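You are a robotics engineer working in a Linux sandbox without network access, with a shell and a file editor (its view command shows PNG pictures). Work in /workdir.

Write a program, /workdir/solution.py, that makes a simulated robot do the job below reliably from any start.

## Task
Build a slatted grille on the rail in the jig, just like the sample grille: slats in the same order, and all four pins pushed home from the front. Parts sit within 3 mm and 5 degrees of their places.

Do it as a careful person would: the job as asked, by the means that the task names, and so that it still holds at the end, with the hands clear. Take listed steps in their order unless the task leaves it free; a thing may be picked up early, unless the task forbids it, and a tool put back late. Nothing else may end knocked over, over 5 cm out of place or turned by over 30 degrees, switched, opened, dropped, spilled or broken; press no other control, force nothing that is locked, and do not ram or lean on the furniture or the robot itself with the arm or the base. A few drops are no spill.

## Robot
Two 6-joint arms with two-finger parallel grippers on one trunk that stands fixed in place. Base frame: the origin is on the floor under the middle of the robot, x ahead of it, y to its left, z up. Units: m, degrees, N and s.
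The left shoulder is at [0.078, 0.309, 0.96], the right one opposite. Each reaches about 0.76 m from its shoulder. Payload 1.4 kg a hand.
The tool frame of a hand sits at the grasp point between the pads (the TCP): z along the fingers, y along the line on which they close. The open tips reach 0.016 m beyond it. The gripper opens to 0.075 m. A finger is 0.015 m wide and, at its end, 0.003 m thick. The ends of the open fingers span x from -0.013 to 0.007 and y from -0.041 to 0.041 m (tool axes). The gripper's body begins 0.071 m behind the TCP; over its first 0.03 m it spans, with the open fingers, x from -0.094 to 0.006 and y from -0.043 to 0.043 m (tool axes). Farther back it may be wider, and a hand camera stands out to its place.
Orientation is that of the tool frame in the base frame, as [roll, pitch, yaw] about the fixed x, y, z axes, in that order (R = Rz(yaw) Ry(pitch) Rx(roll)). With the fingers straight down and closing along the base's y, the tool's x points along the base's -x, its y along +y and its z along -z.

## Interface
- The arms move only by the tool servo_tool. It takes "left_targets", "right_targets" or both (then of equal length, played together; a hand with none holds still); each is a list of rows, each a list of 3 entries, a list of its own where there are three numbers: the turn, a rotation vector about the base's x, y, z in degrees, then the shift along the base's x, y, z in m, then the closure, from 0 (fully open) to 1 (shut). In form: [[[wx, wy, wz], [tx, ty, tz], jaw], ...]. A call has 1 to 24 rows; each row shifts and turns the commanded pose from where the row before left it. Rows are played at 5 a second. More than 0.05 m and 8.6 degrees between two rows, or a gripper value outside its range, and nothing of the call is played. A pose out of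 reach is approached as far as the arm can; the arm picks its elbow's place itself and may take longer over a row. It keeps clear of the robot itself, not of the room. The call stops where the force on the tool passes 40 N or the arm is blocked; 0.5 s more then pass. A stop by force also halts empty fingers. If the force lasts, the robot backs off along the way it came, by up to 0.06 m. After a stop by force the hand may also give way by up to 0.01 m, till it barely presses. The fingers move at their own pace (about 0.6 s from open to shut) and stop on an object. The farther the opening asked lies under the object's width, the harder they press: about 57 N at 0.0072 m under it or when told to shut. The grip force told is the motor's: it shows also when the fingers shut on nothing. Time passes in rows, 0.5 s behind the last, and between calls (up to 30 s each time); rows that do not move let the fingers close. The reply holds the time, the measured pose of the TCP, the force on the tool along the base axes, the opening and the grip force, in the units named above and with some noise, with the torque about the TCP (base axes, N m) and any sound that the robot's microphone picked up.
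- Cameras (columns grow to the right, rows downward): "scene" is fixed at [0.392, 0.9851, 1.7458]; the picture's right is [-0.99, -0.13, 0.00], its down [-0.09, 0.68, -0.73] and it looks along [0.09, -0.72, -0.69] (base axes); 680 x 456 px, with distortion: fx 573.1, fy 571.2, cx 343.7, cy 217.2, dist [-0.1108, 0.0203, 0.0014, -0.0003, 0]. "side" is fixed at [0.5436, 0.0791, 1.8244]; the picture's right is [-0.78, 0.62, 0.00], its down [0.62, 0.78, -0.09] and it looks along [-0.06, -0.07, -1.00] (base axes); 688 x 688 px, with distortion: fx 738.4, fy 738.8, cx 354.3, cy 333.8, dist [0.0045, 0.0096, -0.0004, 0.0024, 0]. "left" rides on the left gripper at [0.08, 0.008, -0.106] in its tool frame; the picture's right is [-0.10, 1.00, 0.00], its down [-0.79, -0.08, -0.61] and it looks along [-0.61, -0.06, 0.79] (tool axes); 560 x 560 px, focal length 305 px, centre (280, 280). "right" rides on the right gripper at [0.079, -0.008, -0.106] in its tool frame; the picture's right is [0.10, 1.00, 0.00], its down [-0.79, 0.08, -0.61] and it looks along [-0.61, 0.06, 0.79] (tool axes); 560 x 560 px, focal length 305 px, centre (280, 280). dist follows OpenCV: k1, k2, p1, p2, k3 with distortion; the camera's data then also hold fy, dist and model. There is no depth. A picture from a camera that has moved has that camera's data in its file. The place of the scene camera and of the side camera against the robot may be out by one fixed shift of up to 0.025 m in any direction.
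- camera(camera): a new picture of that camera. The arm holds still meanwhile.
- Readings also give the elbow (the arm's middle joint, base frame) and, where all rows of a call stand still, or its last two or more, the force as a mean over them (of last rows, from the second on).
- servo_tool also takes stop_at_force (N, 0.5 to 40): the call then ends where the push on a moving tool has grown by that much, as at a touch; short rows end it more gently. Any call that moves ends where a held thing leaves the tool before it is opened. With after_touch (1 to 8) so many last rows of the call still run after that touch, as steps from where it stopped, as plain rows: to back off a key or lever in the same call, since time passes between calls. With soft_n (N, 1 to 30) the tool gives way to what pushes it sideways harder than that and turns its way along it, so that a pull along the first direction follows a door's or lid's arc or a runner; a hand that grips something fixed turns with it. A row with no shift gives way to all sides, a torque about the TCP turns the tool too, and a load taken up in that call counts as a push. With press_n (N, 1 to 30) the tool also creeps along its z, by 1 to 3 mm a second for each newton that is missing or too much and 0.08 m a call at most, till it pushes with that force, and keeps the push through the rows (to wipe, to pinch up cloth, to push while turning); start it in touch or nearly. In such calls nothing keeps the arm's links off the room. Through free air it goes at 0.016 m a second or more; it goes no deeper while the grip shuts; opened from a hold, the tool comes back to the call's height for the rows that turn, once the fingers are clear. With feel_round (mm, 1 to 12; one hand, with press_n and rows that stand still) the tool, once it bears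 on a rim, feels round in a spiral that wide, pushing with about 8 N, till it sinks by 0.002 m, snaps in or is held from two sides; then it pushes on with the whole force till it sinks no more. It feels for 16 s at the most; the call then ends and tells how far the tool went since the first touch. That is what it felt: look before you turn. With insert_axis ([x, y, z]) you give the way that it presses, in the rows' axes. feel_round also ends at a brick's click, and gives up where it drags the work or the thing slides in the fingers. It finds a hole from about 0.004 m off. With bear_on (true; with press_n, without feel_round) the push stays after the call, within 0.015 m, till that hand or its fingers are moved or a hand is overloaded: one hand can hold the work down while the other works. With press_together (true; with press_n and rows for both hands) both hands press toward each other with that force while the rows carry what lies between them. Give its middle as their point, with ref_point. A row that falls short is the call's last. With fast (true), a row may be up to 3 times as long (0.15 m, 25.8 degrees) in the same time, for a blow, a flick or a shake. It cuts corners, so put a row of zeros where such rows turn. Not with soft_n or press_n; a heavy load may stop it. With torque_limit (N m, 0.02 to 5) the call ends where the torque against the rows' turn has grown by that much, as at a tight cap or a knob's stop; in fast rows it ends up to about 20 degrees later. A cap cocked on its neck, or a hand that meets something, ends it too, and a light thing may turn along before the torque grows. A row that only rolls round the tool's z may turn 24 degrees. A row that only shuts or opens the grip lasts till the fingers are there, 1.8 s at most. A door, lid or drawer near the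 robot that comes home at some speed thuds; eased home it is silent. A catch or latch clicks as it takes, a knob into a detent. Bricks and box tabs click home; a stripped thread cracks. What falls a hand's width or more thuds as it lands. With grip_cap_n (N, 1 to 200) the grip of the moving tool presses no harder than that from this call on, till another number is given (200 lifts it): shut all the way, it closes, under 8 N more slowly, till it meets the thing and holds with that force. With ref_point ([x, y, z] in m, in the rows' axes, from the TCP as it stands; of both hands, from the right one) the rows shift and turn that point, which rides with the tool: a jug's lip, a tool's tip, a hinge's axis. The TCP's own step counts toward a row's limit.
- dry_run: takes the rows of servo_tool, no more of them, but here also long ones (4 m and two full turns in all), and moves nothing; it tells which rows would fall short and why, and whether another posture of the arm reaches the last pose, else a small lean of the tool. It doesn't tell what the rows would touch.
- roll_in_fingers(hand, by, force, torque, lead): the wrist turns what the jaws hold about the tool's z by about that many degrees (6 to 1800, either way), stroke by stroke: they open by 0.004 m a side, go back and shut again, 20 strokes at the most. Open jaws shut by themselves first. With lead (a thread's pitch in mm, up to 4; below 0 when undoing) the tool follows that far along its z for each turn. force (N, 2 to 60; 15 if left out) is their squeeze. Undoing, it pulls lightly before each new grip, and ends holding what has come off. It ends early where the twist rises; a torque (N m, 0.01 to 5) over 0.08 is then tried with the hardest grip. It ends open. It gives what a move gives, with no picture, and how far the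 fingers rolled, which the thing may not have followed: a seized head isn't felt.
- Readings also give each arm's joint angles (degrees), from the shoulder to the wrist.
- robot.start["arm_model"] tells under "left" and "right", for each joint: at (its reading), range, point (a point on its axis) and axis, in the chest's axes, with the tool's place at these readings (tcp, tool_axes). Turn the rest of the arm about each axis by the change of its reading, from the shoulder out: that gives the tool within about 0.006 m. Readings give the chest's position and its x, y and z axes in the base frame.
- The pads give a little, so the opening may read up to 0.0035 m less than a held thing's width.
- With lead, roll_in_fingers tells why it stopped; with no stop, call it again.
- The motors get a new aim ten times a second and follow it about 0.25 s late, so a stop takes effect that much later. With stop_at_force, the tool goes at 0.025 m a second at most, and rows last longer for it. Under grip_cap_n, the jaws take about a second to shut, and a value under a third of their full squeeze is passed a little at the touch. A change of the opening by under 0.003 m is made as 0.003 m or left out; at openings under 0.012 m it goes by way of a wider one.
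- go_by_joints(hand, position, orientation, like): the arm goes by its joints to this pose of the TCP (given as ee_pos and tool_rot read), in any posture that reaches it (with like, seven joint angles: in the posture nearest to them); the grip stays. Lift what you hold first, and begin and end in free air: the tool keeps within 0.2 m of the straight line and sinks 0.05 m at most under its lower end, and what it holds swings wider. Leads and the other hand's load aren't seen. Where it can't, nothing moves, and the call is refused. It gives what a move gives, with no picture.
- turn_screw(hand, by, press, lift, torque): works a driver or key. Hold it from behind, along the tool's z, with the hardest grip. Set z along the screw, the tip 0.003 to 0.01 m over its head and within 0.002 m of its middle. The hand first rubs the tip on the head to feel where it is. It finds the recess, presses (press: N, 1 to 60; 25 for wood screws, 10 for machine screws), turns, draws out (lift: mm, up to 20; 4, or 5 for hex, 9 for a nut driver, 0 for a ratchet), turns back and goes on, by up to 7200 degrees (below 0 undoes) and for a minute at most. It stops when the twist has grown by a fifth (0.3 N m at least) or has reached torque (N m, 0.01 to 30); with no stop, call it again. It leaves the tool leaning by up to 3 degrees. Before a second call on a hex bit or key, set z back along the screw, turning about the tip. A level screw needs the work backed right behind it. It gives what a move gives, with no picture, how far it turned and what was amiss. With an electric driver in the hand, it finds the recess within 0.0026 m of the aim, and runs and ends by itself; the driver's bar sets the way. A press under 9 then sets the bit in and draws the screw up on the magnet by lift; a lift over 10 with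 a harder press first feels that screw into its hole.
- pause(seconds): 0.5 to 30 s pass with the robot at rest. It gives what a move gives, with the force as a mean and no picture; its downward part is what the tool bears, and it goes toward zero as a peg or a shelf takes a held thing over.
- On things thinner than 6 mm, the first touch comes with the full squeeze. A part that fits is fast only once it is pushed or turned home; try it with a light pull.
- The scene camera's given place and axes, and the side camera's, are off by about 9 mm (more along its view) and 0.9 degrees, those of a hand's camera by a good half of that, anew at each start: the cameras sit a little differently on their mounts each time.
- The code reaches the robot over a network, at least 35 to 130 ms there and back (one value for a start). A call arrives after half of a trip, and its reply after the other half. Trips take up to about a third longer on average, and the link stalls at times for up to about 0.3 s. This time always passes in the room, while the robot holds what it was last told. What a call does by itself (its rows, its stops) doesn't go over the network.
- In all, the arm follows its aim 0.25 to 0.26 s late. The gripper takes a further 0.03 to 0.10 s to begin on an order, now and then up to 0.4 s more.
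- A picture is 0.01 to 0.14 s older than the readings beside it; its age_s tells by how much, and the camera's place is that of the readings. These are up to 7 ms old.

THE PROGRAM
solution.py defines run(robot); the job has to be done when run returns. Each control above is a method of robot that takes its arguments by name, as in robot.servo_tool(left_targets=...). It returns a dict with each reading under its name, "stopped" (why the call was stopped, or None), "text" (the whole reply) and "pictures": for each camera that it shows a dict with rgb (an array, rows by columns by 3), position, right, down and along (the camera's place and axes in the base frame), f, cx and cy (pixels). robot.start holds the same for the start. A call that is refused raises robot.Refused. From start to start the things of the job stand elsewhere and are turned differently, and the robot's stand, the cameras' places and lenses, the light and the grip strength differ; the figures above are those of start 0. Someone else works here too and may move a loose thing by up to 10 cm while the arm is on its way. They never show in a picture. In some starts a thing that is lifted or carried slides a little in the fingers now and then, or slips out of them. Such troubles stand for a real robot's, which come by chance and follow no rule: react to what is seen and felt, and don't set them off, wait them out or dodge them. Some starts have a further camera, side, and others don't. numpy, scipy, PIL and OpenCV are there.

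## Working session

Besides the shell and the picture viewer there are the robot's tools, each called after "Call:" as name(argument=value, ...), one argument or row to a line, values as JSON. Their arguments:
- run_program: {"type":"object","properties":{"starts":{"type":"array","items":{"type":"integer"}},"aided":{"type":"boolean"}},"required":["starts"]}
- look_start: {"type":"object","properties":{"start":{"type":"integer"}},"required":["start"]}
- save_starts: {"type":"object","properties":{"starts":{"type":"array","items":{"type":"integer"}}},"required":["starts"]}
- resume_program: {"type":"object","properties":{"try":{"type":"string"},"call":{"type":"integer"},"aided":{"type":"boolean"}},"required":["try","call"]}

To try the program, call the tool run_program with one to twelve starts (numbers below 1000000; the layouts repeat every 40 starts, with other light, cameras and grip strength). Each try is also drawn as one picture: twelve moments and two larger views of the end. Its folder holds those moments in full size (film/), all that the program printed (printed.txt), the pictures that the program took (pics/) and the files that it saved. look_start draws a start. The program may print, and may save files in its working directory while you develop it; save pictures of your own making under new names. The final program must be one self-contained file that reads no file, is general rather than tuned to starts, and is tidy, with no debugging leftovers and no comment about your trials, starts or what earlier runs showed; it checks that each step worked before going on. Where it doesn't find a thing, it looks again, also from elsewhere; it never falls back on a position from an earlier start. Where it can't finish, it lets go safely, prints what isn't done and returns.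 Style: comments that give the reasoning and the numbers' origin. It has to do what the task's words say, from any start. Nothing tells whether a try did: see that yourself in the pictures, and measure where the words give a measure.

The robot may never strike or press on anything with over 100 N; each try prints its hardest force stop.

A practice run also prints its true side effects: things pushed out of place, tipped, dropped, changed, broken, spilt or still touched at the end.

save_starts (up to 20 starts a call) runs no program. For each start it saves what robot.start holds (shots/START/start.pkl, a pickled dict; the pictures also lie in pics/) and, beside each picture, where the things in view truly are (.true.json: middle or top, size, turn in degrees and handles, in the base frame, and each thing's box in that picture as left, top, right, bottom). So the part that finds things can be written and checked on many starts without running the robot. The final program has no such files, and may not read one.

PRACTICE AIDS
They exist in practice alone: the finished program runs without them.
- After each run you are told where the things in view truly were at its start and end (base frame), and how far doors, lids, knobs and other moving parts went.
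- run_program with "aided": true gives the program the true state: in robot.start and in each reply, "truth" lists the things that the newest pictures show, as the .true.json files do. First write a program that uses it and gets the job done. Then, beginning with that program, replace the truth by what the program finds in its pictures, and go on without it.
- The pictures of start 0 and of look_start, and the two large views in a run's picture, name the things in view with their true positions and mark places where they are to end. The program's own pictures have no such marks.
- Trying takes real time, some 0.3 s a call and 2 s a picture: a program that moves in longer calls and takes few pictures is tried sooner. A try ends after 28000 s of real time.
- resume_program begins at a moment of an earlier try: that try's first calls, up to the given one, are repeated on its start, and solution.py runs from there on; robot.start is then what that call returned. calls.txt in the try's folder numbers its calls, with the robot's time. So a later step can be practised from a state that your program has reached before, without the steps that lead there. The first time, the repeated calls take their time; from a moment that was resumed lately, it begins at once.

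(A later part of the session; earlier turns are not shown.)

```bash
cd /workdir; cat src/50_belief.py src/55_find.py src/60_space.py
```

```text
# ----------------------------------------------------------------------------
# One Kalman filter holds the arms' errors and the poses of all things
# ----------------------------------------------------------------------------

class Belief:
    """The joint covariance of the states of its members, arms and bodies."""

    def __init__(self):
        self.members, self.cov = [], np.zeros((0, 0))

    def add(self, member, spread):
        self.members.append(member)
        self.cov = block_diag(self.cov, np.diag(np.square(spread)))
        return np.arange(len(self.cov) - len(spread), len(self.cov))

    def loosen(self, index, cov, keep=1.0):
        """Keeps that share of the old error, and adds a new one."""
        self.cov[index] *= keep
        self.cov[:, index] *= keep
        self.cov[np.ix_(index, index)] += cov


def doubt(mm, degrees, axes=None):
    """A pose's covariance in its own axes, from spreads along and about the given axes."""
    cov = np.diag(np.r_[np.ones(3) * mm * MM, np.ones(3) * degrees * DEG] ** 2)
    return cov if axes is None else adjoint(axes) @ cov @ adjoint(axes).T


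def level(T):
    """The bench's axes, in the frame T."""
    return pose(rotation=T[:3, :3].T)


class Body:
    """A thing. Its state is its pose on what carries it: a fixture, a hand or the bench."""

    def __init__(self, kind, belief):
        self.kind, self.shape, self.belief = kind, kind.shape, belief
        self.index = belief.add(self, np.zeros(6))
        self.state, self.parent = np.eye(4), None
        self.known = self.built = False

    def put(self, T, cov, parent=None):
        self.state = inv(parent.place()) @ T if parent else T
        self.parent, self.known = parent, True
        self.belief.loosen(self.index, cov, keep=0)
        return self

    def loosen(self, cov):
        self.belief.loosen(self.index, cov)

    def rename(self, same):
        """Turns the body's frame in a way that leaves its shape as it is."""
        self.state = self.state @ same
        cov, turn = self.belief.cov, adjoint(inv(same))
        cov[self.index] = turn @ cov[self.index]
        cov[:, self.index] = cov[:, self.index] @ turn.T

    def place(self):
        return self.parent.place() @ self.state if self.parent else self.state

    def derivative(self, size):
        full = np.zeros((6, size))
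        full[:, self.index] = np.eye(6)
        return full + adjoint(inv(self.state)) @ self.parent.derivative(size) if self.parent else full

    corrected = staticmethod(nudged)


class Finger:
    """Seen by the hand's own camera, the fingers tell how that sits on its mount."""

    def __init__(self, arm, side):
        self.arm, self.shape, self.way = arm, FINGERS[side], Y * side / 2

    def on_tool(self):
        return pose(self.way * (self.arm.width + self.arm.state[-1, -1]))

    def place(self):
        return self.arm.place() @ self.on_tool()

    def derivative(self, size):
        full = adjoint(inv(self.on_tool())) @ self.arm.derivative(size)
        full[:3, self.arm.index[-1, -1]] = self.way
        return full


class Shot(Picture):
    """A picture with its camera's pose, which follows the arm's state until it is frozen."""

    def __init__(self, data, arm):
        super().__init__(data)
        self.arm, self.frozen = arm, None
        self.scenery = []  # what hides things, in the camera's frame

    def place(self):
        return self.arm.place() @ self.arm.lens() if self.frozen is None else self.frozen

    def derivative(self, size):
        if self.frozen is not None:
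            return np.zeros((6, size))
        full = adjoint(inv(self.arm.lens())) @ self.arm.derivative(size)
        full[:, self.arm.index[Arm.MOUNT]] = np.eye(6)
        full[:3, self.arm.index[Arm.JITTER, :3]] = np.eye(3)
        return full

    def scene(self, things):
        back = inv(self.place())
        return [(thing.shape, back @ thing.place()) for thing in things] + self.scenery


class Fit:
    """Moves a belief's members until the edges of the given things lie on those in the shots.
    Pairings are loose at first and tighten to a pixel. Then either keep() or undo()."""

    ROUNDS = ((12, 9, 7, 5), (4, 3, 2.2), (1.6, 1.2, 1, 1))  # px
    NOISE = 0.8  # px, the scatter of single samples

    def __init__(self, belief, shots, things, guesses=(), rounds=ROUNDS):
        self.belief, self.things = belief, things
        self.prior = [member.state for member in belief.members]
        self.size = len(belief.cov)
        self.change, self.information = np.zeros(self.size), np.zeros_like(belief.cov)
        for _ in range(3 if guesses else 0):
            self.start_from(shots[0], guesses)
        widest = np.inf
        for spreads in rounds:
            if widest > spreads[-1] or spreads is rounds[-1]:
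                edges = [self.sample(shot, spreads[0]) for shot in shots]
                widest = max(found.spread.max(initial=1) for found in edges)
                for spread in spreads:
                    if spread <= max(widest, spreads[-1]):
                        self.step(shots, edges, spread)
        self.judge(shots, edges)

    def links(self, shot):
        """For each thing, the camera's twist against it by each unknown."""
        camera = shot.derivative(self.size)
        return [camera - adjoint(T) @ thing.derivative(self.size)
                for thing, (_, T) in zip(self.things, shot.scene(self.things))]

    def solve(self, terms):
        """Terms are (link, information, pull) of the camera's twist against a thing."""
        self.information = sum(link.T @ weight @ link for link, weight, _ in terms)
        pull = sum(link.T @ pull for link, _, pull in terms) + self.information @ self.change
        cov = self.belief.cov
        self.apply(cov @ np.linalg.solve(np.eye(self.size) + self.information @ cov, pull))

    def apply(self, change):
        self.change = change
        for member, state in zip(self.belief.members, self.prior):
            member.state = member.corrected(state, change[member.index])

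    def start_from(self, shot, guesses):
        """Guesses are rough poses of things in the camera's frame; they only set the start."""
        terms = []
        for thing, link, (_, T) in zip(self.things, self.links(shot), shot.scene(self.things)):
            if thing in guesses:
                weight = np.linalg.inv(doubt(2, 1, T))
                terms.append((link, weight, -weight @ adjoint(T) @ twist_between(T, guesses[thing])))
        self.solve(terms)

    def sample(self, shot, most):
        scene = shot.scene(self.things)
        edges = Edges(shot, scene, range(len(self.things)))
        slope = edges.moved(scene)[1]
        cov = np.array([link @ self.belief.cov @ link.T for link in self.links(shot)])
        edges.spread = np.sqrt(1 + np.einsum("ni,nij,nj->n", slope, cov[edges.owner], slope))
        # The samples of one edge share its errors, so a long edge counts as a few samples only.
        _, line, count = np.unique(edges.line, return_inverse=True, return_counts=True)
        edges.share = 1 / (1 + count[line] / 4)
        return edges.search(2.5 * np.minimum(edges.spread, most) + 1)

    def step(self, shots, all_edges, most):
        terms = []
        for shot, edges in zip(shots, all_edges):
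            spread = np.minimum(edges.spread, most)
            offset, slope = edges.moved(shot.scene(self.things))
            gap, trust = edges.match(offset, spread)
            weighted = slope.T * trust * edges.share / (self.NOISE * spread) ** 2
            for number, link in enumerate(self.links(shot)):
                mine = edges.owner == number
                terms.append((link, weighted[:, mine] @ slope[mine], weighted[:, mine] @ gap[mine]))
        self.solve(terms)

    def judge(self, shots, all_edges):
        """Sets how much of each thing's edges was in view, and the share of that which was found,
        also for its two ends and its middle apart. Creases between faces of one colour often
        don't show, so they count less."""
        seen, found = np.zeros((2, len(self.things), 3))
        half = np.array([np.abs(thing.shape.solids[0].corners[:, 1]).max() for thing in self.things])
        for shot, edges in zip(shots, all_edges):
            offset = edges.moved(shot.scene(self.things))[0]
            trust = edges.match(offset, 1.0)[1]
            weight = np.sqrt(edges.share) * np.where(edges.crease, 0.3, 1)
            zone = edges.owner, np.digitize(edges.local[:, 1] / half[edges.owner], (-0.93, 0.93))
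            np.add.at(seen, zone, weight)
            np.add.at(found, zone, weight * ramp(trust, 0.2, 0.55))
            shot.debug = (edges, offset, None, trust)  #DBG
        self.seen = dict(zip(self.things, seen.sum(1)))
        self.agreement = dict(zip(self.things, found.sum(1) / (seen.sum(1) + 1e-9)))
        self.weakest = dict(zip(self.things, (found / (seen + 0.5)).min(1)))

    def overall(self, things):
        return sum(self.agreement[thing] * self.seen[thing] for thing in things) \
            / (sum(self.seen[thing] for thing in things) + 1e-9)

    def keep(self):
        cov = self.belief.cov
        cov = np.linalg.solve(np.eye(self.size) + cov @ self.information, cov)
        self.belief.cov = (cov + cov.T) / 2

    def undo(self):
        self.apply(np.zeros(self.size))


def polish(shots, kind, T, cov):
    """Fits one thing alone to frozen shots. Gives its pose, its agreement (marked down where
    little of it is in view), and the agreement of its weakest end."""
    body = Body(kind, Belief()).put(T, cov)
    fit = Fit(body.belief, shots, [body], rounds=((7, 5, 4), (3, 2.5, 2), (1.6, 1.2, 1)))
    return body.place(), fit.agreement[body] * fit.seen[body] / (fit.seen[body] + 1.5), fit.weakest[body]


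# ----------------------------------------------------------------------------
# Finding a thing whose place is unknown, by the colours on both sides of its outline
# ----------------------------------------------------------------------------

def carried(T, points):
    """at() for many poses."""
    return np.einsum("hij,nj->hni", T[:, :3, :3], points, optimize=True) + T[:, None, :3, 3]


class Scan:
    """Scores poses of a kind of thing in frozen shots. Pixels that show the robot, or a known
    thing of the colour that is looked for, tell nothing."""

    COARSE = 4  # px to a cell of the map of known things

    def __init__(self, shots):
        self.shots, self.taken = shots, []
        for shot in shots:
            columns, rows = (np.arange(self.COARSE / 2, n, self.COARSE) for n in shot.size)
            cells = np.stack(np.meshgrid(columns, rows), -1)
            self.taken.append(cast(shot, shot.scenery, cells.reshape(-1, 2))[1].reshape(cells.shape[:2]))

    def colours(self, number, T, points, material):
        """How well the points suit their material in a shot, and whether they are in view."""
        shot, taken = self.shots[number], self.taken[number]
        pixels = shot.project(carried(inv(shot.place()) @ T, points))
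        u, v = np.moveaxis(np.clip(pixels, 0, shot.size - 1).astype(int) // self.COARSE, -1, 0)
        known = taken[v, u]
        return shot.suit(material, pixels), shot.holds(pixels) & (known != ROBOT) & (known != material)

    def filled(self, shape, T):
        """A quick test: has the thing's core the right colour wherever it is in view?"""
        core = [(solid.corners.mean(0) * 0.6 + corner * 0.4, solid.material)
                for solid in shape.solids for corner in solid.corners[::len(solid.corners) // 4 + 1]]
        points, material = map(np.array, zip(*core))
        suits, valid = np.swapaxes([self.colours(n, T, points, material) for n in range(len(self.shots))], 0, 1)
        return np.sum(suits * valid, (0, 2)) / (np.sum(valid, (0, 2)) + 0.5)

    def shown(self, shape, T):
        """The share of the thing's edges that is in view in the best of the shots."""
        return max(self.colours(n, T[None], shape.points, ROBOT)[1].mean() for n in range(len(self.shots)))

    def shade(self, kind, T):
        """Beech and walnut have one hue, but walnut is darker than the fixtures' pine. Gives the
        log of that ratio, in the shot where the thing glints least."""
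        corners = kind.shape.solids[0].corners
        core = at(T, corners.mean(0) + np.outer(np.linspace(-0.6, 0.6, 9), Y * corners[:, 1].max()))
        shades = [colour_at(shot, core)[0] - np.log(np.percentile(shot.soft[shot.suits[PINE] > 0.8, 0], 60))
                  for shot in self.shots if np.sum(shot.suits[PINE] > 0.8) > 200]
        return min((shade for shade in shades if not np.isnan(shade)), default=-0.4)

    def outlined(self, shape, T, gap):
        """The share of the outline with the thing's colour inside it and another outside."""
        plain = np.flatnonzero(shape.lines[shape.line_of, 14] < 0)
        i = plain[np.linspace(0, len(plain) - 1, 70).astype(int)]
        lines, points = shape.lines[shape.line_of[i]], shape.points[i]
        material, outward = lines[:, 13].astype(int), unit(lines[:, 6:9] + lines[:, 9:12])
        inward = min(gap, 0.7 * np.ptp(shape.corners, axis=0).min())
        hits = count = 0
        for number, shot in enumerate(self.shots):
            eye = np.einsum("hji,hj->hi", T[:, :3, :3], shot.place()[:3, 3] - T[:, :3, 3])
            front1, front2 = (eye @ n.T > np.sum(points * n, 1) for n in (lines[:, 6:9], lines[:, 9:12]))
            inside, valid = self.colours(number, T, points - inward * outward, material)
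            outside, beyond = self.colours(number, T, points + gap * outward, material)
            use = (front1 != front2) & valid
            hits += np.sum(use * inside * (1 - np.where(beyond, outside, 0.3)), 1)
            count += np.sum(use + 0.15 * (front1 != front2), 1) / 1.15
        return hits / np.maximum(count, 1)

    def on_bench(self, kind, area, most):
        """The likeliest poses of a thing at rest in an area ((x, y) low and high), best first."""
        shape = kind.rough
        size = np.sort(np.ptp(shape.corners, axis=0))
        step = np.clip(size[1] / 3, 4 * MM, 12 * MM)
        turn = min(2.5 * step / size[2], 0.5)
        spots = np.mgrid[area[0][0]:area[1][0]:step, area[0][1]:area[1][1]:step].reshape(2, -1).T
        spots = poses(np.c_[spots, np.full(len(spots), BENCH)], np.zeros(3))
        found = []
        for rest in kind.rests:
            first = shape.solids[0]
            middle = at(rest, first.corners.mean(0))[None] * Z
            suit = [np.prod(self.colours(n, spots, middle, first.material), 0) for n in range(len(self.shots))]
            likely = spots[np.argsort(-np.sum(suit, 0)[:, 0])[:min(np.sum(np.max(suit, 0) > 0.3), 2000)]]
            T = (likely[:, None] @ poses(np.zeros(3), np.outer(np.arange(0, 2 * np.pi, turn), Z)) @ rest)
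            T = T.reshape(-1, 4, 4)
            T = T[np.argsort(-self.filled(shape, T))[:12000]]
            score = self.outlined(shape, T, step)
            for _ in range(most):
                if score.max(initial=0) > 0.2:
                    best = T[score.argmax()]
                    score[np.linalg.norm(T[:, :3, 3] - best[:3, 3], axis=1) < size[2] / 5] = 0
                    found.append(self.climb(shape, best, step, turn))
        return sorted(found, key=lambda entry: -entry[0])[:most]

    def by_screws(self, kind, most):
        """Like on_bench(), for a fixture: it is turned about each blue spot that may be its screw."""
        shot, eye = self.shots[0], self.shots[0].place()[:3, 3]
        blue = np.log(shot.rgb[..., 2] + 4) - np.log(shot.rgb[..., 0] + 4)
        spot = (cv2.GaussianBlur(blue, (0, 0), 1.5) - cv2.GaussianBlur(blue, (0, 0), 4)) \
            * cv2.GaussianBlur(shot.suits[PINE], (0, 0), 5) * (0.3 + shot.suits[BLUE])
        v, u = np.nonzero((spot == cv2.dilate(spot, np.ones((9, 9)))) & (spot > 0.01))
        rays = shot.rays(np.c_[u, v][np.argsort(-spot[v, u])[:16]]) @ shot.place()[:3, :3].T
        turns, found = np.outer(np.arange(0, 360, 2) * DEG, Z), []
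        for ray in rays[rays[:, 2] < -0.1]:
            T = np.vstack([poses(eye + ray * (BENCH + screw[2] - eye[2]) / ray[2], turns) @ pose(-screw)
                           for screw in kind.shape.screws if screw[0] < 0])
            score = self.outlined(kind.rough, T, 8 * MM)
            found.append((score.max(), T[score.argmax()]))
        return sorted(found, key=lambda entry: -entry[0])[:most]

    def climb(self, shape, T, step, turn):
        moves = np.array(list(itertools.product((0, -1, 1), repeat=3)))
        for scale in (0.5, 0.5, 0.5, 0.25, 0.25, 0.12):
            tries = poses(T[:3, 3] + moves * (1, 1, 0) * step * scale, moves * Z * turn * scale) \
                @ pose(rotation=T[:3, :3])
            score = (self.outlined(shape, tries, step) + self.outlined(shape, tries, step / 2.5)) / 2
            T = tries[score.argmax()]
        return score.max(), T


def colour_at(shot, points):
    """The median log colour over the last axis of the points, of those that aren't hidden;
    NaN where all are."""
    seen = at(inv(shot.place()), points).reshape(-1, 3)
    pixels = shot.project(seen)
    clear = shot.holds(pixels) & (cast(shot, shot.scenery, pixels)[0] > seen[:, 2] - 4 * MM)
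    u, v = np.clip(np.rint(pixels), 0, shot.size - 1).astype(int).T
    colours = np.ma.array(np.log(shot.rgb[v, u] + 4), mask=np.repeat(~clear, 3)).reshape(np.shape(points))
    return np.ma.median(colours, -2).filled(np.nan)


def read_slats(shot, T):
    """The sample's slats from the bottom up, and the least contrast that this order rests on
    (0 or less: no order fits). Against the stiles beside them, white slats are bluer and walnut
    ones darker; the order is the one that puts those slats where that is most so."""
    heights = np.arange(2 * SHOULDER - 1) + RAIL_TOP + 0.5
    slats, stiles = (colour_at(shot, at(T, [[np.array([x, y, z]) * MM for y in across] for z in heights]))
                     for x, across in ((-3, range(-55, 56, 10)), (-9, (-91, -83, 83, 91))))
    change = slats - stiles
    if np.isnan(change).any():
        return None, 0
    signs = {WHITE: change[:, 2] - change[:, 0], WALNUT: -change[:, 1], BEECH: 0 * heights}
    totals = {material: np.r_[0, np.cumsum(sign)] for material, sign in signs.items()}

    def bands(order):
        tops = np.cumsum([SLAT_WIDTH[material] for material in order])
        return zip(order, np.r_[0, tops], tops)

    orders = ([WHITE if i in white else WALNUT if i in dark else BEECH for i in range(11)]
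              for white in itertools.combinations(range(11), SLAT_COUNT[WHITE])
              for dark in itertools.combinations(set(range(11)) - set(white), SLAT_COUNT[WALNUT]))
    order = max(orders, key=lambda order: sum(totals[m][b] - totals[m][a] for m, a, b in bands(order)))
    contrasts = []
    for material in (WHITE, WALNUT):
        means = np.array([signs[material][a + 3:b - 3].mean() for _, a, b in bands(order)])
        contrasts.append(means[np.equal(order, material)].min() - means[np.not_equal(order, material)].max())
    return order, min(contrasts)


# ----------------------------------------------------------------------------
# Free space and paths through it
# ----------------------------------------------------------------------------

class Space:
    """The bench and a scene of shapes to keep clear of."""

    def __init__(self, scene):
        self.solids = [(solid, inv(T)) for shape, T in scene for solid in shape.solids]
        corners = [at(T, solid.corners) for shape, T in scene for solid in shape.solids]
        self.low = np.reshape([points.min(0) for points in corners], (-1, 3))
        self.high = np.reshape([points.max(0) for points in corners], (-1, 3))

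    def near(self, points, reach):
        return np.flatnonzero(np.maximum(self.low - points.max(0), points.min(0) - self.high).max(1) < reach)

    def clearance(self, shapes, enough, bench=BENCH):
        """The least gap to the shapes, up to enough."""
        least = enough
        for shape, T in shapes:
            corners = at(T, shape.corners)
            least = min(least, corners[:, 2].min() - bench)
            for solid in shape.solids if len(self.near(corners, least)) else ():
                for i in self.near(at(T, solid.corners), least):
                    other, back = self.solids[i]
                    relative = back @ T
                    least = min(least, other.distance(solid.probes, relative),
                                solid.distance(other.probes, inv(relative)))
            if least < -5 * MM:
                break
        return least


class Route:
    """A path for one arm in joint space: straight if that is free, else by two random trees
    that grow toward each other (RRT-Connect), shortened afterwards."""

    MARGIN = 16 * MM  # the moving arm strays from its path by up to a centimetre

    def __init__(self, arm, space, start, goal, random):
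        self.arm, self.space, self.random = arm, space, random
        self.ends = [(q, self.gap(q)) for q in (start, goal)]

    def gap(self, q):
        return self.arm.clearance(self.space, q, 60 * MM)

    def spare(self, q):
        """Ends may lie closer to things than the margin; it grows with the way from them."""
        return self.gap(q) - min(self.MARGIN, *(gap - 2 * MM + 0.08 * stride(q, end) for end, gap in self.ends))

    def advance(self, a, b):
        """The share of the straight way from a to b that is free."""
        done = share = 0.0
        while done < 1:
            spare = self.spare(a + share * (b - a))
            if spare < 0:
                break
            done, share = share, min(1.0, share + (spare + 8 * MM) / (stride(a, b) + 1e-9))
        return done

    def find(self):
        (start, _), (goal, _) = self.ends
        if self.advance(start, goal) == 1:
            return [start, goal]
        trees = [[[start]], [[goal]]]  # each a list of paths from its root
        for attempt in range(300):
            aim = start + self.random.random() * (goal - start) + (0, -0.2, -0.1, 0, 0, 0) \
                + self.random.normal(size=6) * self.random.uniform(0.03, 0.2) / np.maximum(Arm.LEVERS, 0.3)
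            aim = np.clip(aim, self.arm.low + 0.2, self.arm.high - 0.2)
            halves = []
            for tree in trees[::(-1) ** attempt]:
                path = min(tree, key=lambda path: stride(path[-1], aim))
                share = self.advance(path[-1], aim)
                aim = path[-1] + (share if share == 1 else 0.8 * share) * (aim - path[-1])
                halves.append(path + [aim])
                if share > 0:
                    tree.append(halves[-1])
            if share == 1:
                first, second = halves[::(-1) ** attempt]
                return self.shorten(first + second[-2::-1])
        return None

    def shorten(self, path):
        for _ in range(25):
            if len(path) > 2:
                i, j = np.sort(self.random.choice(len(path) - 1, 2, replace=False))
                a, b = (path[k] + self.random.random() * (path[k + 1] - path[k]) for k in (i, j))
                if self.advance(a, b) == 1:
                    path = path[:i + 1] + [a, b] + path[j + 1:]
        return path


def stride(a, b):
    """The most that the hand moves between two postures."""
    return np.abs(a - b) @ Arm.LEVERS
```

```bash
cd /workdir; cat src/70_cell.py src/75_survey.py
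```

```text
# ----------------------------------------------------------------------------
# The robot at its bench: moving and looking
# ----------------------------------------------------------------------------

class Trouble(Exception):
    """A step didn't work as it should have."""


class Cell:
    """The two arms and what they know of the things on the bench."""

    ROWS = 24                # a call's limit
    ROW = (0.04, 8 * DEG)    # a little under a row's limits
    SHAKE = np.array([1, 1, -1, 1, -1, 1])  # the joints' shares in a shake
    AJAR = 6 * MM            # nearly shut, the fingers hide least
    ROOM = 7 * DEG           # kept from the joints' ends, for corrections

    def __init__(self, robot):
        self.robot, self.belief = robot, Belief()
        self.random = np.random.default_rng(0)
        self.arms = [Arm(name, robot.start, self.belief) for name in ("left", "right")]
        self.fixtures = [Body(kind, self.belief) for kind in (JIG, SAMPLE, RACK, RACK, BLOCK)]
        self.jig, self.sample, *self.racks, self.block = self.fixtures
        slats = [SLATS[material] for material, count in SLAT_COUNT.items() for _ in range(count)]
        self.parts = [Body(kind, self.belief) for kind in [STILE, STILE, RAIL] + slats + [PIN] * 4]
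        # The plate that carries the arms, and until the bench is surveyed, all that may stand on it.
        self.plate = Shape().bulk((-300, 130), 520, (0, 890), ROBOT).done()
        self.unknown = Shape().bulk((420, 1200), 900, (0, 1050), ANY).bulk((0, 420), 900, (0, 950), ANY).done()

    def other(self, arm):
        return self.arms[arm is self.arms[0]]

    def bodies(self):
        return [body for body in self.fixtures + self.parts if body.known]

    def space(self, arm, alone=False, without=()):
        """What the arm must not touch; alone leaves out the other arm and what that holds."""
        other = self.other(arm)
        scene = [(body.shape, body.place()) for body in self.bodies()
                 if body is not arm.held and body not in without and not (alone and body is other.held)]
        scene += [(self.plate, np.eye(4)), (self.unknown, np.eye(4))]
        return Space(scene + ([] if alone else other.shapes(other.q, other.width)))

    # --- moving

    def take(self, reply):
        self.reply = reply
        for arm in self.arms:
            arm.take(reply)

    def play(self, arm, postures, opening=None, **options):
        """Plays one row for each posture. Tells whether all were played without a stop."""
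        if opening is not None:
            arm.opening = float(np.clip(opening, 0, FULL_OPENING))
        for first in range(0, len(postures), self.ROWS):
            rows = []
            for q in postures[first:first + self.ROWS]:
                before, arm.command = arm.command, arm.as_read(q)
                rows.append([(rotvec(arm.command[:3, :3] @ before[:3, :3].T) / DEG).tolist(),
                             (arm.command - before)[:3, 3].tolist(), 1 - arm.opening / FULL_OPENING])
            self.take(self.robot.servo_tool(**{arm.name + "_targets": rows}, **options))
            log_move(self, arm, len(rows))  #DBG
            if self.reply["stopped"]:
                arm.command = arm.read_pose(self.reply)  # a stop sets the command to the reading
                return False
        return True

    def paced(self, arm, path, pace=1.0):
        """Postures along a path, from the commanded one on, each a row's length from the last."""
        path = [arm.angles(arm.command), *path]
        fine = np.vstack([np.linspace(a, b, int(stride(a, b) / (5 * MM)) + 2) for a, b in zip(path, path[1:])])
        tools = [arm.as_read(q) for q in fine]
        steps = np.array([twist_between(a, b) for a, b in zip(tools, tools[1:])]).reshape(-1, 2, 3)
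        rows = np.r_[0, np.cumsum((np.linalg.norm(steps, axis=2) / self.ROW).max(1))] / pace
        # Shorter rows at both ends, so that the arm starts and stops gently.
        speeds = np.r_[0.5, np.ones(max(0, math.ceil(rows[-1] - 1.25))), 0.5, 0.25]
        marks = np.cumsum(speeds) / speeds.sum() * rows[-1]
        return list(np.transpose([np.interp(marks, rows, angles) for angles in fine.T]))

    def travel(self, arm, goal, ask=True):
        """Takes the arm to a posture, round all that is known; the other arm may be asked to make way."""
        ask = ask and not self.other(arm).held
        for attempt in range(1 + ask):
            space = self.space(arm)
            free = arm.clearance(space, goal, 3 * MM) > min(
                2 * MM, arm.clearance(self.space(arm, alone=True), goal, 3 * MM) - MM)
            path = Route(arm, space, arm.q, goal, self.random).find() if free else None
            if path:
                if not self.play(arm, self.paced(arm, path[1:])) or stride(arm.q, goal) > 0.05:
                    raise Trouble(f"the {arm.name} arm was stopped on its way")
                return
            if attempt < ask:
                self.park(self.other(arm))
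        raise Trouble(f"no free way for the {arm.name} arm")

    def park(self, arm):
        if stride(arm.q, arm.parked) > 0.03:
            self.travel(arm, arm.parked, ask=False)

    def make_way(self, arm, postures, width=None):
        """Parks the other arm if it is near any of these postures."""
        other = self.other(arm)
        space = Space(other.shapes(other.q, other.width))
        if any(space.clearance(arm.shapes(q, FULL_OPENING), 0.03, bench=0) < 0.03 for q in postures):
            self.park(other)

    def slide(self, arm, tools, shake=0.0, **options):
        """Plays true poses of the tool, one a row. A joint sticks until its command is some 0.3
        degrees off; shaking the commands (degrees, for each row) lets it creep to their mean."""
        postures = arm.solve(np.array(tools))
        if arm.room(postures).min() < DEG:
            raise Trouble(f"out of the {arm.name} arm's reach")
        swing = np.multiply(shake, DEG) * (-1) ** np.arange(len(tools))
        swing[-1] = 0
        return self.play(arm, postures + np.outer(swing, self.SHAKE), **options)

    def glide(self, arm, tool, step=8 * MM, shake=0.0, **options):
        """Takes the tool straight to a pose, by a step a row."""
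        start = arm.aim()
        twist = twist_between(start, tool)
        count = math.ceil(max(norm(twist[:3]), 0.1 * norm(twist[3:])) / step + 0.01)
        return self.slide(arm, between(start, tool, np.arange(1, count + 1) / count), shake, **options)

    def settle(self, arm, tool, shake=0.8, step=6 * MM):
        """Glides to a pose and stays there while a shake dies away."""
        start = arm.aim()
        count = math.ceil(norm(twist_between(start, tool) * (1, 1, 1, 0.1, 0.1, 0.1)) / step + 0.01)
        tools = between(start, tool, np.minimum(np.arange(1, count + 9) / count, 1))
        done = self.slide(arm, tools, np.r_[np.zeros(count), np.linspace(shake, 0.1, 8)])
        log("  settle", (arm.place() - tool)[:3, 3].round(4) / MM)  #DBG
        return done

    def reach(self, arm, tool):
        """Puts the open hand round a part."""
        start = arm.aim()
        if not self.settle(arm, tool, 0.45) or norm((arm.place() - tool)[:3, 3]) > 6 * MM:
            self.glide(arm, start)
            raise Trouble(f"the {arm.name} hand met something")

    def grip(self, arm, opening, **options):
        self.play(arm, [arm.angles(arm.command)], opening, **options)

    # --- looking

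    def shoot(self, arm, reply=None):
        data = (reply or self.robot.camera(camera=arm.name))["pictures"][arm.name]
        arm.moved_to(camera_pose(data) @ inv(arm.mount))
        shot, other = Shot(data, arm), self.other(arm)
        back = inv(shot.place())
        robot = arm.shapes(arm.q, arm.width)[:3] + other.shapes(other.q, other.width)
        shot.robot = [(shape, back @ T) for shape, T in robot]
        shot.raw = data["rgb"]  #DBG
        return self.freeze(shot)

    def freeze(self, shot, without=()):
        """Fixes the shot's camera, and lets all that is known hide what is looked for in it."""
        shot.frozen = shot.place()
        shot.scenery = shot.robot
        shot.scenery = shot.scene([body for body in self.bodies() if body not in without])
        return shot

    def learn(self, shot, guesses=()):
        """Updates the belief from a new shot. Things that aren't where they should be are left
        out, and shot.agreement tells which those are."""
        shot.frozen, shot.agreement, shot.seen = None, {}, {}
        things, amiss = [Finger(shot.arm, side) for side in (1, -1)] + self.bodies(), []
        if not shot.arm.sighted:
            self.sight_fingers(shot, things[:2])
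        if not guesses:
            self.admit_surprise(shot, things)
        while things:
            shot.scenery = shot.robot[2:]
            shot.scenery = shot.scene(amiss)
            fit = Fit(self.belief, [shot], things, {key: guesses[key] for key in guesses if key in things})
            shot.agreement.update(fit.agreement)
            shot.seen.update(fit.seen)
            wrong = [thing for thing in things if fit.seen[thing] > 0 and fit.agreement[thing] < 0.4]
            if not wrong:
                fit.keep()
                break
            fit.undo()
            amiss += wrong
            things = [thing for thing in things if thing not in wrong]
        log_shot(self, shot, fit)  #DBG
        return self.freeze(shot)

    def sight_fingers(self, shot, fingers):
        """A camera may sit a centimetre off its place, too far for one fit; so several start
        from places round it."""
        arm, usual = shot.arm, shot.arm.state
        shot.scenery = []

        def agreement(shift):
            arm.state = usual.copy()
            arm.state[Arm.MOUNT, :3] += np.multiply(shift, MM)
            fit = Fit(self.belief, [shot], fingers)
            fit.undo()
            return min(fit.agreement.values()) - 0.003 * norm(shift)

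        arm.sighted = agreement(max(itertools.product((0, -6, 6), (0, -6, 6), (0, -9, 9)), key=agreement)) > 0.8
        if not arm.sighted:
            arm.state = usual

    def admit_surprise(self, shot, things):
        """In a posture unlike the earlier ones, the arm may be farther out than the belief allows.
        If the picture agrees better with such an error, the belief is widened to allow it."""
        shot.scenery, scores, cov = shot.robot[2:], [], self.belief.cov.copy()
        while len(scores) < 2 and max(scores, default=0) < 0.88:
            if scores:
                self.belief.loosen(shot.arm.index[Arm.WANDER], np.diag(Arm.SURPRISE ** 2))
            fit = Fit(self.belief, [shot], things)
            fit.undo()
            scores.append(fit.overall(things[2:]))
        if scores[-1] < scores[0] + 0.04:
            self.belief.cov = cov
        else:  #DBG
            log("  SURPRISE", np.round(scores, 2))  #DBG

    def look(self, arm):
        return self.learn(self.shoot(arm))

    def viewpoints(self, arm, points, distance, toward, leeway):
        """Postures from which the camera has the points in its picture, with their costs: for
        straying from the distance and from the direction toward the camera, and for the way there."""
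        count = 12000
        turns = Rotation.random(count, self.random).as_rotvec()
        # The half of the picture that the fingers leave free, in focal lengths.
        aim = unit(np.c_[self.random.uniform((-0.55, -0.65), (0.55, 0.0), (count, 2)), np.ones(count)])
        far = self.random.uniform(0, 1, count) ** 2
        cameras = poses(points.mean(0), turns)
        sight = np.einsum("hij,hj->hi", cameras[:, :3, :3], aim)
        cameras[:, :3, 3] -= sight * (distance * (1 + far))[:, None]
        cost = (np.arccos(np.clip(-sight @ unit(toward), -1, 1)) / (leeway * DEG)) ** 2 + 4 * far
        cameras, cost = cameras[cost < 12], cost[cost < 12]
        q = arm.solve(cameras @ inv(arm.lens()))
        seen = carried(np.linalg.inv(cameras), points)
        good = (arm.room(q) > 1.5 * self.ROOM) & np.all(np.abs(seen[..., :2]) < 0.85 * seen[..., 2:], (1, 2))
        return zip((cost + 1.5 * stride(q, arm.q))[good], itertools.repeat(arm), q[good])

    def view(self, points, distance, toward=Z, leeway=30, arms=None, of=()):
        """Brings a free hand's camera to where it has a clear view of the points, which belong
        to the bodies named in of. Gives that arm."""
        points = np.reshape(points, (-1, 3))
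        arms = arms or [arm for arm in self.arms if not arm.held]
        options = [option for arm in arms for option in self.viewpoints(arm, points, distance, toward, leeway)]
        spaces = {arm: self.space(arm) for arm in arms}
        scene = [(body.shape, body.place()) for body in self.bodies() if body not in of]
        best = (np.inf, None, None)
        for cost, arm, q in sorted(options, key=lambda option: option[0])[:250]:
            if cost < best[0] and arm.clearance(spaces[arm], q, Route.MARGIN) >= Route.MARGIN:
                other, back = self.other(arm), inv(arm.place(q) @ arm.lens())
                shapes = scene + arm.shapes(q, arm.width)[:3] + other.shapes(other.q, other.width)
                seen = at(back, points)
                depth = cast(Pinhole(), [(shape, back @ T) for shape, T in shapes], Pinhole().project(seen))[0]
                hidden = np.mean(depth < seen[:, 2] - 5 * MM)
                best = min(best, (cost + 12 * hidden, arm, q), key=lambda option: option[0])
        _, arm, q = best
        if arm is None:
            raise Trouble("no place to look from")
        log("view", arm.name, "cost", round(best[0], 1))  #DBG
        self.travel(arm, q)
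        return arm


# ----------------------------------------------------------------------------
# Finding the fixtures and the parts, and reading the sample
# ----------------------------------------------------------------------------

def square(middle, half):
    """Nine points over a square of the bench."""
    return [(*(np.array(step) * half + middle), BENCH) for step in itertools.product((-1, 0, 1), repeat=2)]


class Survey(Cell):
    WITHIN_REACH = ((0.15, -0.6), (0.95, 0.6))

    def find_fixtures(self):
        """Both hands look over the bench from high up, which also calibrates them."""
        # Squares of the bench (x, y toward the hand's side) and how slantwise each is seen;
        # the slanting views are for the tall sample.
        views = [(0.5, 0.05, 0.3), (0.45, 0.27, 0.2), (0.8, 0.25, 1.1), (0.58, 0.25, 0.35), (0.55, -0.05, 0.5),
                 (0.38, 0.35, 0.1), (0.7, 0.1, 0.9), (0.36, 0.1, 0.1), (0.55, 0.42, 0.3), (0.85, -0.1, 1.3)]
        for arm in self.arms:
            self.learn(self.shoot(arm, self.robot.start))
        for arm in self.arms:
            self.grip(arm, self.AJAR)
        for number, (x, y, slant) in enumerate(views):
            for arm in self.arms:
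                self.view(square((x, y * arm.side), 0.17), 0.44 * np.hypot(1, slant), (-slant, 0, 1), 12,
                          [arm], self.fixtures)
                self.survey(self.shoot(arm))
            if number >= 2 and all(fixture.known for fixture in self.fixtures):
                return self.fence_in()
        raise Trouble("not found: " + ", ".join(body.kind.name for body in self.fixtures if not body.known))

    def survey(self, shot):
        """Spots the fixtures in a shot and learns from it. Known ones are looked for afresh too,
        since an arm that is not yet calibrated may be centimetres out."""
        self.freeze(shot, without=self.fixtures)
        guesses = {}
        for kind in (JIG, RACK, BLOCK, SAMPLE):
            scan = Scan([shot])
            rough = scan.on_bench(kind, self.WITHIN_REACH, 5) if kind is SAMPLE else scan.by_screws(kind, 5)
            fits = [(*polish([shot], kind, T, doubt(12, 3)), T, score) for score, T in rough if score > 0.3]
            for fitted, agreement, _, T, score in sorted(fits, key=lambda entry: -entry[1]):
                shown = scan.shown(kind.rough, fitted)
                if agreement < 0.8 or shown < 0.7 or abs(fitted[2, 3] - BENCH) > 0.05:
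                    continue
                near = [body for body in self.bodies() if norm((body.place() - fitted)[:3, 3]) < 0.09]
                for body in near or [body for body in self.fixtures if not body.known]:
                    if body.kind is kind and body not in guesses:
                        facing = body.place()[:3, 0] if body.known else X
                        fitted = max(fitted @ kind.same, key=lambda T: T[:3, 0] @ facing)
                        if not body.known:
                            flat = pose([*fitted[:2, 3], BENCH], rot(Z * np.arctan2(fitted[1, 0], fitted[0, 0])))
                            body.put(flat, doubt((60, 60, 0), (0, 0, 10)))
                        log("spot", kind.name, round(score, 2), round(agreement, 2), round(shown, 2), fitted[:3, 3].round(2))  #DBG
                        guesses[body] = inv(shot.place()) @ fitted
                        shot.scenery.append((kind.shape, guesses[body]))
                        break
        if guesses:
            self.learn(shot, guesses)

    def fence_in(self):
        """The job's own patch of the bench is that round its fixtures. Beside and behind it
        other things may stand, so the arms stay high there."""
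        corners = np.vstack([at(body.place(), body.shape.corners) for body in self.fixtures])[:, :2]
        self.patch = corners.min(0) - 0.05, corners.max(0) + 0.05
        (near, right), (far, left) = np.divide(self.patch, MM)
        top = BENCH / MM
        self.unknown = Shape().bulk((far, far + 300), 1000, (0, 1600), ANY)
        for edge, way in ((left, 1), (right, -1)):
            self.unknown.bulk((near, far), (edge, edge + way * 150), (0, top + 90), ANY)
            self.unknown.bulk((near, far), (edge + way * 150, edge + way * 600), (0, top + 280), ANY)
        self.unknown.done()

    def read_sample(self):
        """The order of the slats, once two clear views agree on it."""
        face = np.array(list(itertools.product([-9], (-90, 0, 90), (RAIL_TOP, 170, 260)))) * MM
        readings = []
        for side in (0.3, -0.3, 0, 0.5, -0.5):
            T = self.sample.place()
            arm = self.view(at(T, face), 0.3, T[:3, :3] @ (-1, side, 0.4), 15, of=[self.sample])
            order, contrast = read_slats(self.look(arm), self.sample.place())
            log("sample", order, contrast)  #DBG
            if contrast > 0.1:
                if order in readings:
                    return order
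                readings.append(order)
        raise Trouble("the sample's slats can't be told apart")

    def missing(self, kind):
        return [part for part in self.parts if part.kind is kind and not part.known]

    def find_parts(self):
        kinds = list(dict.fromkeys(part.kind for part in self.parts))
        for fixture in self.racks + [self.block]:
            points = at(fixture.place(), fixture.shape.solids[0].corners * (0.9, 1.2, 2))
            shots = [self.look(self.view(points, 0.24, way, 15, of=[fixture]))
                     for way in ((-0.7, 0.35, 1), (-0.5, -0.35, 1))]
            if fixture in self.racks:
                fixture.shape = BARE_RACK
            self.spot_seated(shots, kinds, [fixture])
        if not self.search(kinds, self.jig.place()[:2, 3] - (0.12, 0), lambda: all(p.known for p in self.parts)):
            raise Trouble("not found: " + ", ".join(part.kind.name for part in self.parts if not part.known))

    def search(self, kinds, near, enough):
        """Goes over the bench square by square, from near a point outward, till enough() holds.
        Two views of each square tell a thing's height, and so a slat from a stile."""
        low, high = self.patch
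        middles = [low + (high - low) * (x, y) for x in (0.25, 0.72) for y in (0.2, 0.5, 0.8)]
        middles = [near] + sorted(middles, key=lambda middle: norm(middle - near))
        for ways in (((-0.6, 0.4, 1), (-0.3, -0.4, 1)), ((0.1, 0.2, 1), (-0.9, -0.1, 1))):
            for middle in middles:
                shots = [self.look(self.view(square(middle, 0.12), 0.3, way, 18, of=self.bodies())) for way in ways]
                self.spot_seated(shots, kinds, self.fixtures)
                self.spot_loose(shots, kinds, np.clip([middle - 0.25, middle + 0.25], low - 0.05, high + 0.05))
                if enough():
                    return True
        return False

    def seats(self, kind):
        """Where a fixture holds this kind of part: the fixture, the pose and its play."""
        if kind is PIN:
            return [(self.block, pose(np.array([0, y, 21]) * MM), doubt((0.5, 0.5, 1), (2, 2, 0))) for y in SOCKETS]
        if kind in SLATS.values():
            height = kind.rests[1][2, 3] + 8 * MM
            return [(rack, pose((x * MM, 0, height)), doubt((0.7, 8, 0.3), (0.2, 4, 0.4)))
                    for rack in self.racks for x in SLOTS]
        return []

    def spot_seated(self, shots, kinds, fixtures):
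        scan = Scan([self.freeze(shot) for shot in shots])
        options = []
        for kind in filter(self.missing, kinds):
            for fixture, seat, play in self.seats(kind):
                slides = np.outer(np.linspace(-3, 3, 17) * np.sqrt(play[1, 1]), Y)
                T = fixture.place() @ seat @ poses(slides, np.zeros(3))
                rough = scan.outlined(kind.shape, T, 3 * MM) - np.abs(slides[:, 1])
                if fixture in fixtures and rough.max() > 0.2 and self.vacant(kind, T[8], fixture):
                    options += [(kind, T[i], play, fixture) for i in {8, rough.argmax()}]
        self.accept(scan, options, 0.45)

    def spot_loose(self, shots, kinds, area):
        scan = Scan([self.freeze(shot) for shot in shots])
        options = []
        for kind in filter(self.missing, kinds):
            for rough, T in scan.on_bench(kind, area, 4):
                for T in (T, T @ UPSIDE_DOWN)[:1 + (kind in (STILE, RAIL))] if rough > 0.35 else ():
                    options.append((kind, T, doubt((4, 4, 0.4), (0.4, 0.4, 3), level(T)), None))
        self.accept(scan, options, 0.7)

    def vacant(self, kind, T, parent):
        others = [body for body in self.bodies() if body is not parent]
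        gap = Space([(body.shape, body.place()) for body in others]).clearance([(kind.shape, T)], 0, bench=0)
        return gap > -1.5 * MM and not any(
            solid.distance(np.zeros((1, 3)), inv(body.place()) @ T) < MM
            for body in others for solid in body.shape.solids)

    def accept(self, scan, options, enough):
        """Takes the options that fit best, as long as their places are vacant."""
        fitted = []
        for kind, T, play, parent in options:
            T, agreement, weakest = polish(scan.shots, kind, T, play)
            material = kind.shape.solids[0].material
            score = agreement if kind is PIN else (agreement + weakest) / 2
            shade = scan.shade(kind, T)
            score -= 0.3 * {BEECH: ramp(shade, -0.3, -0.8), WALNUT: ramp(shade, -0.6, 0), WHITE: 0}[material]
            fitted.append((score, kind, T, play, parent))
            if score > enough - .15: log("  opt", kind.name, np.round([score, agreement, weakest, shade], 2), T[:3, 3].round(3))  #DBG
        for score, kind, T, play, parent in sorted(fitted, key=lambda entry: -entry[0]):
            if score > enough and self.missing(kind) and self.vacant(kind, T, parent):
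                log("part", kind.name, round(score, 2), T[:3, 3].round(3))  #DBG
                self.missing(kind)[0].put(T, play, parent)
```

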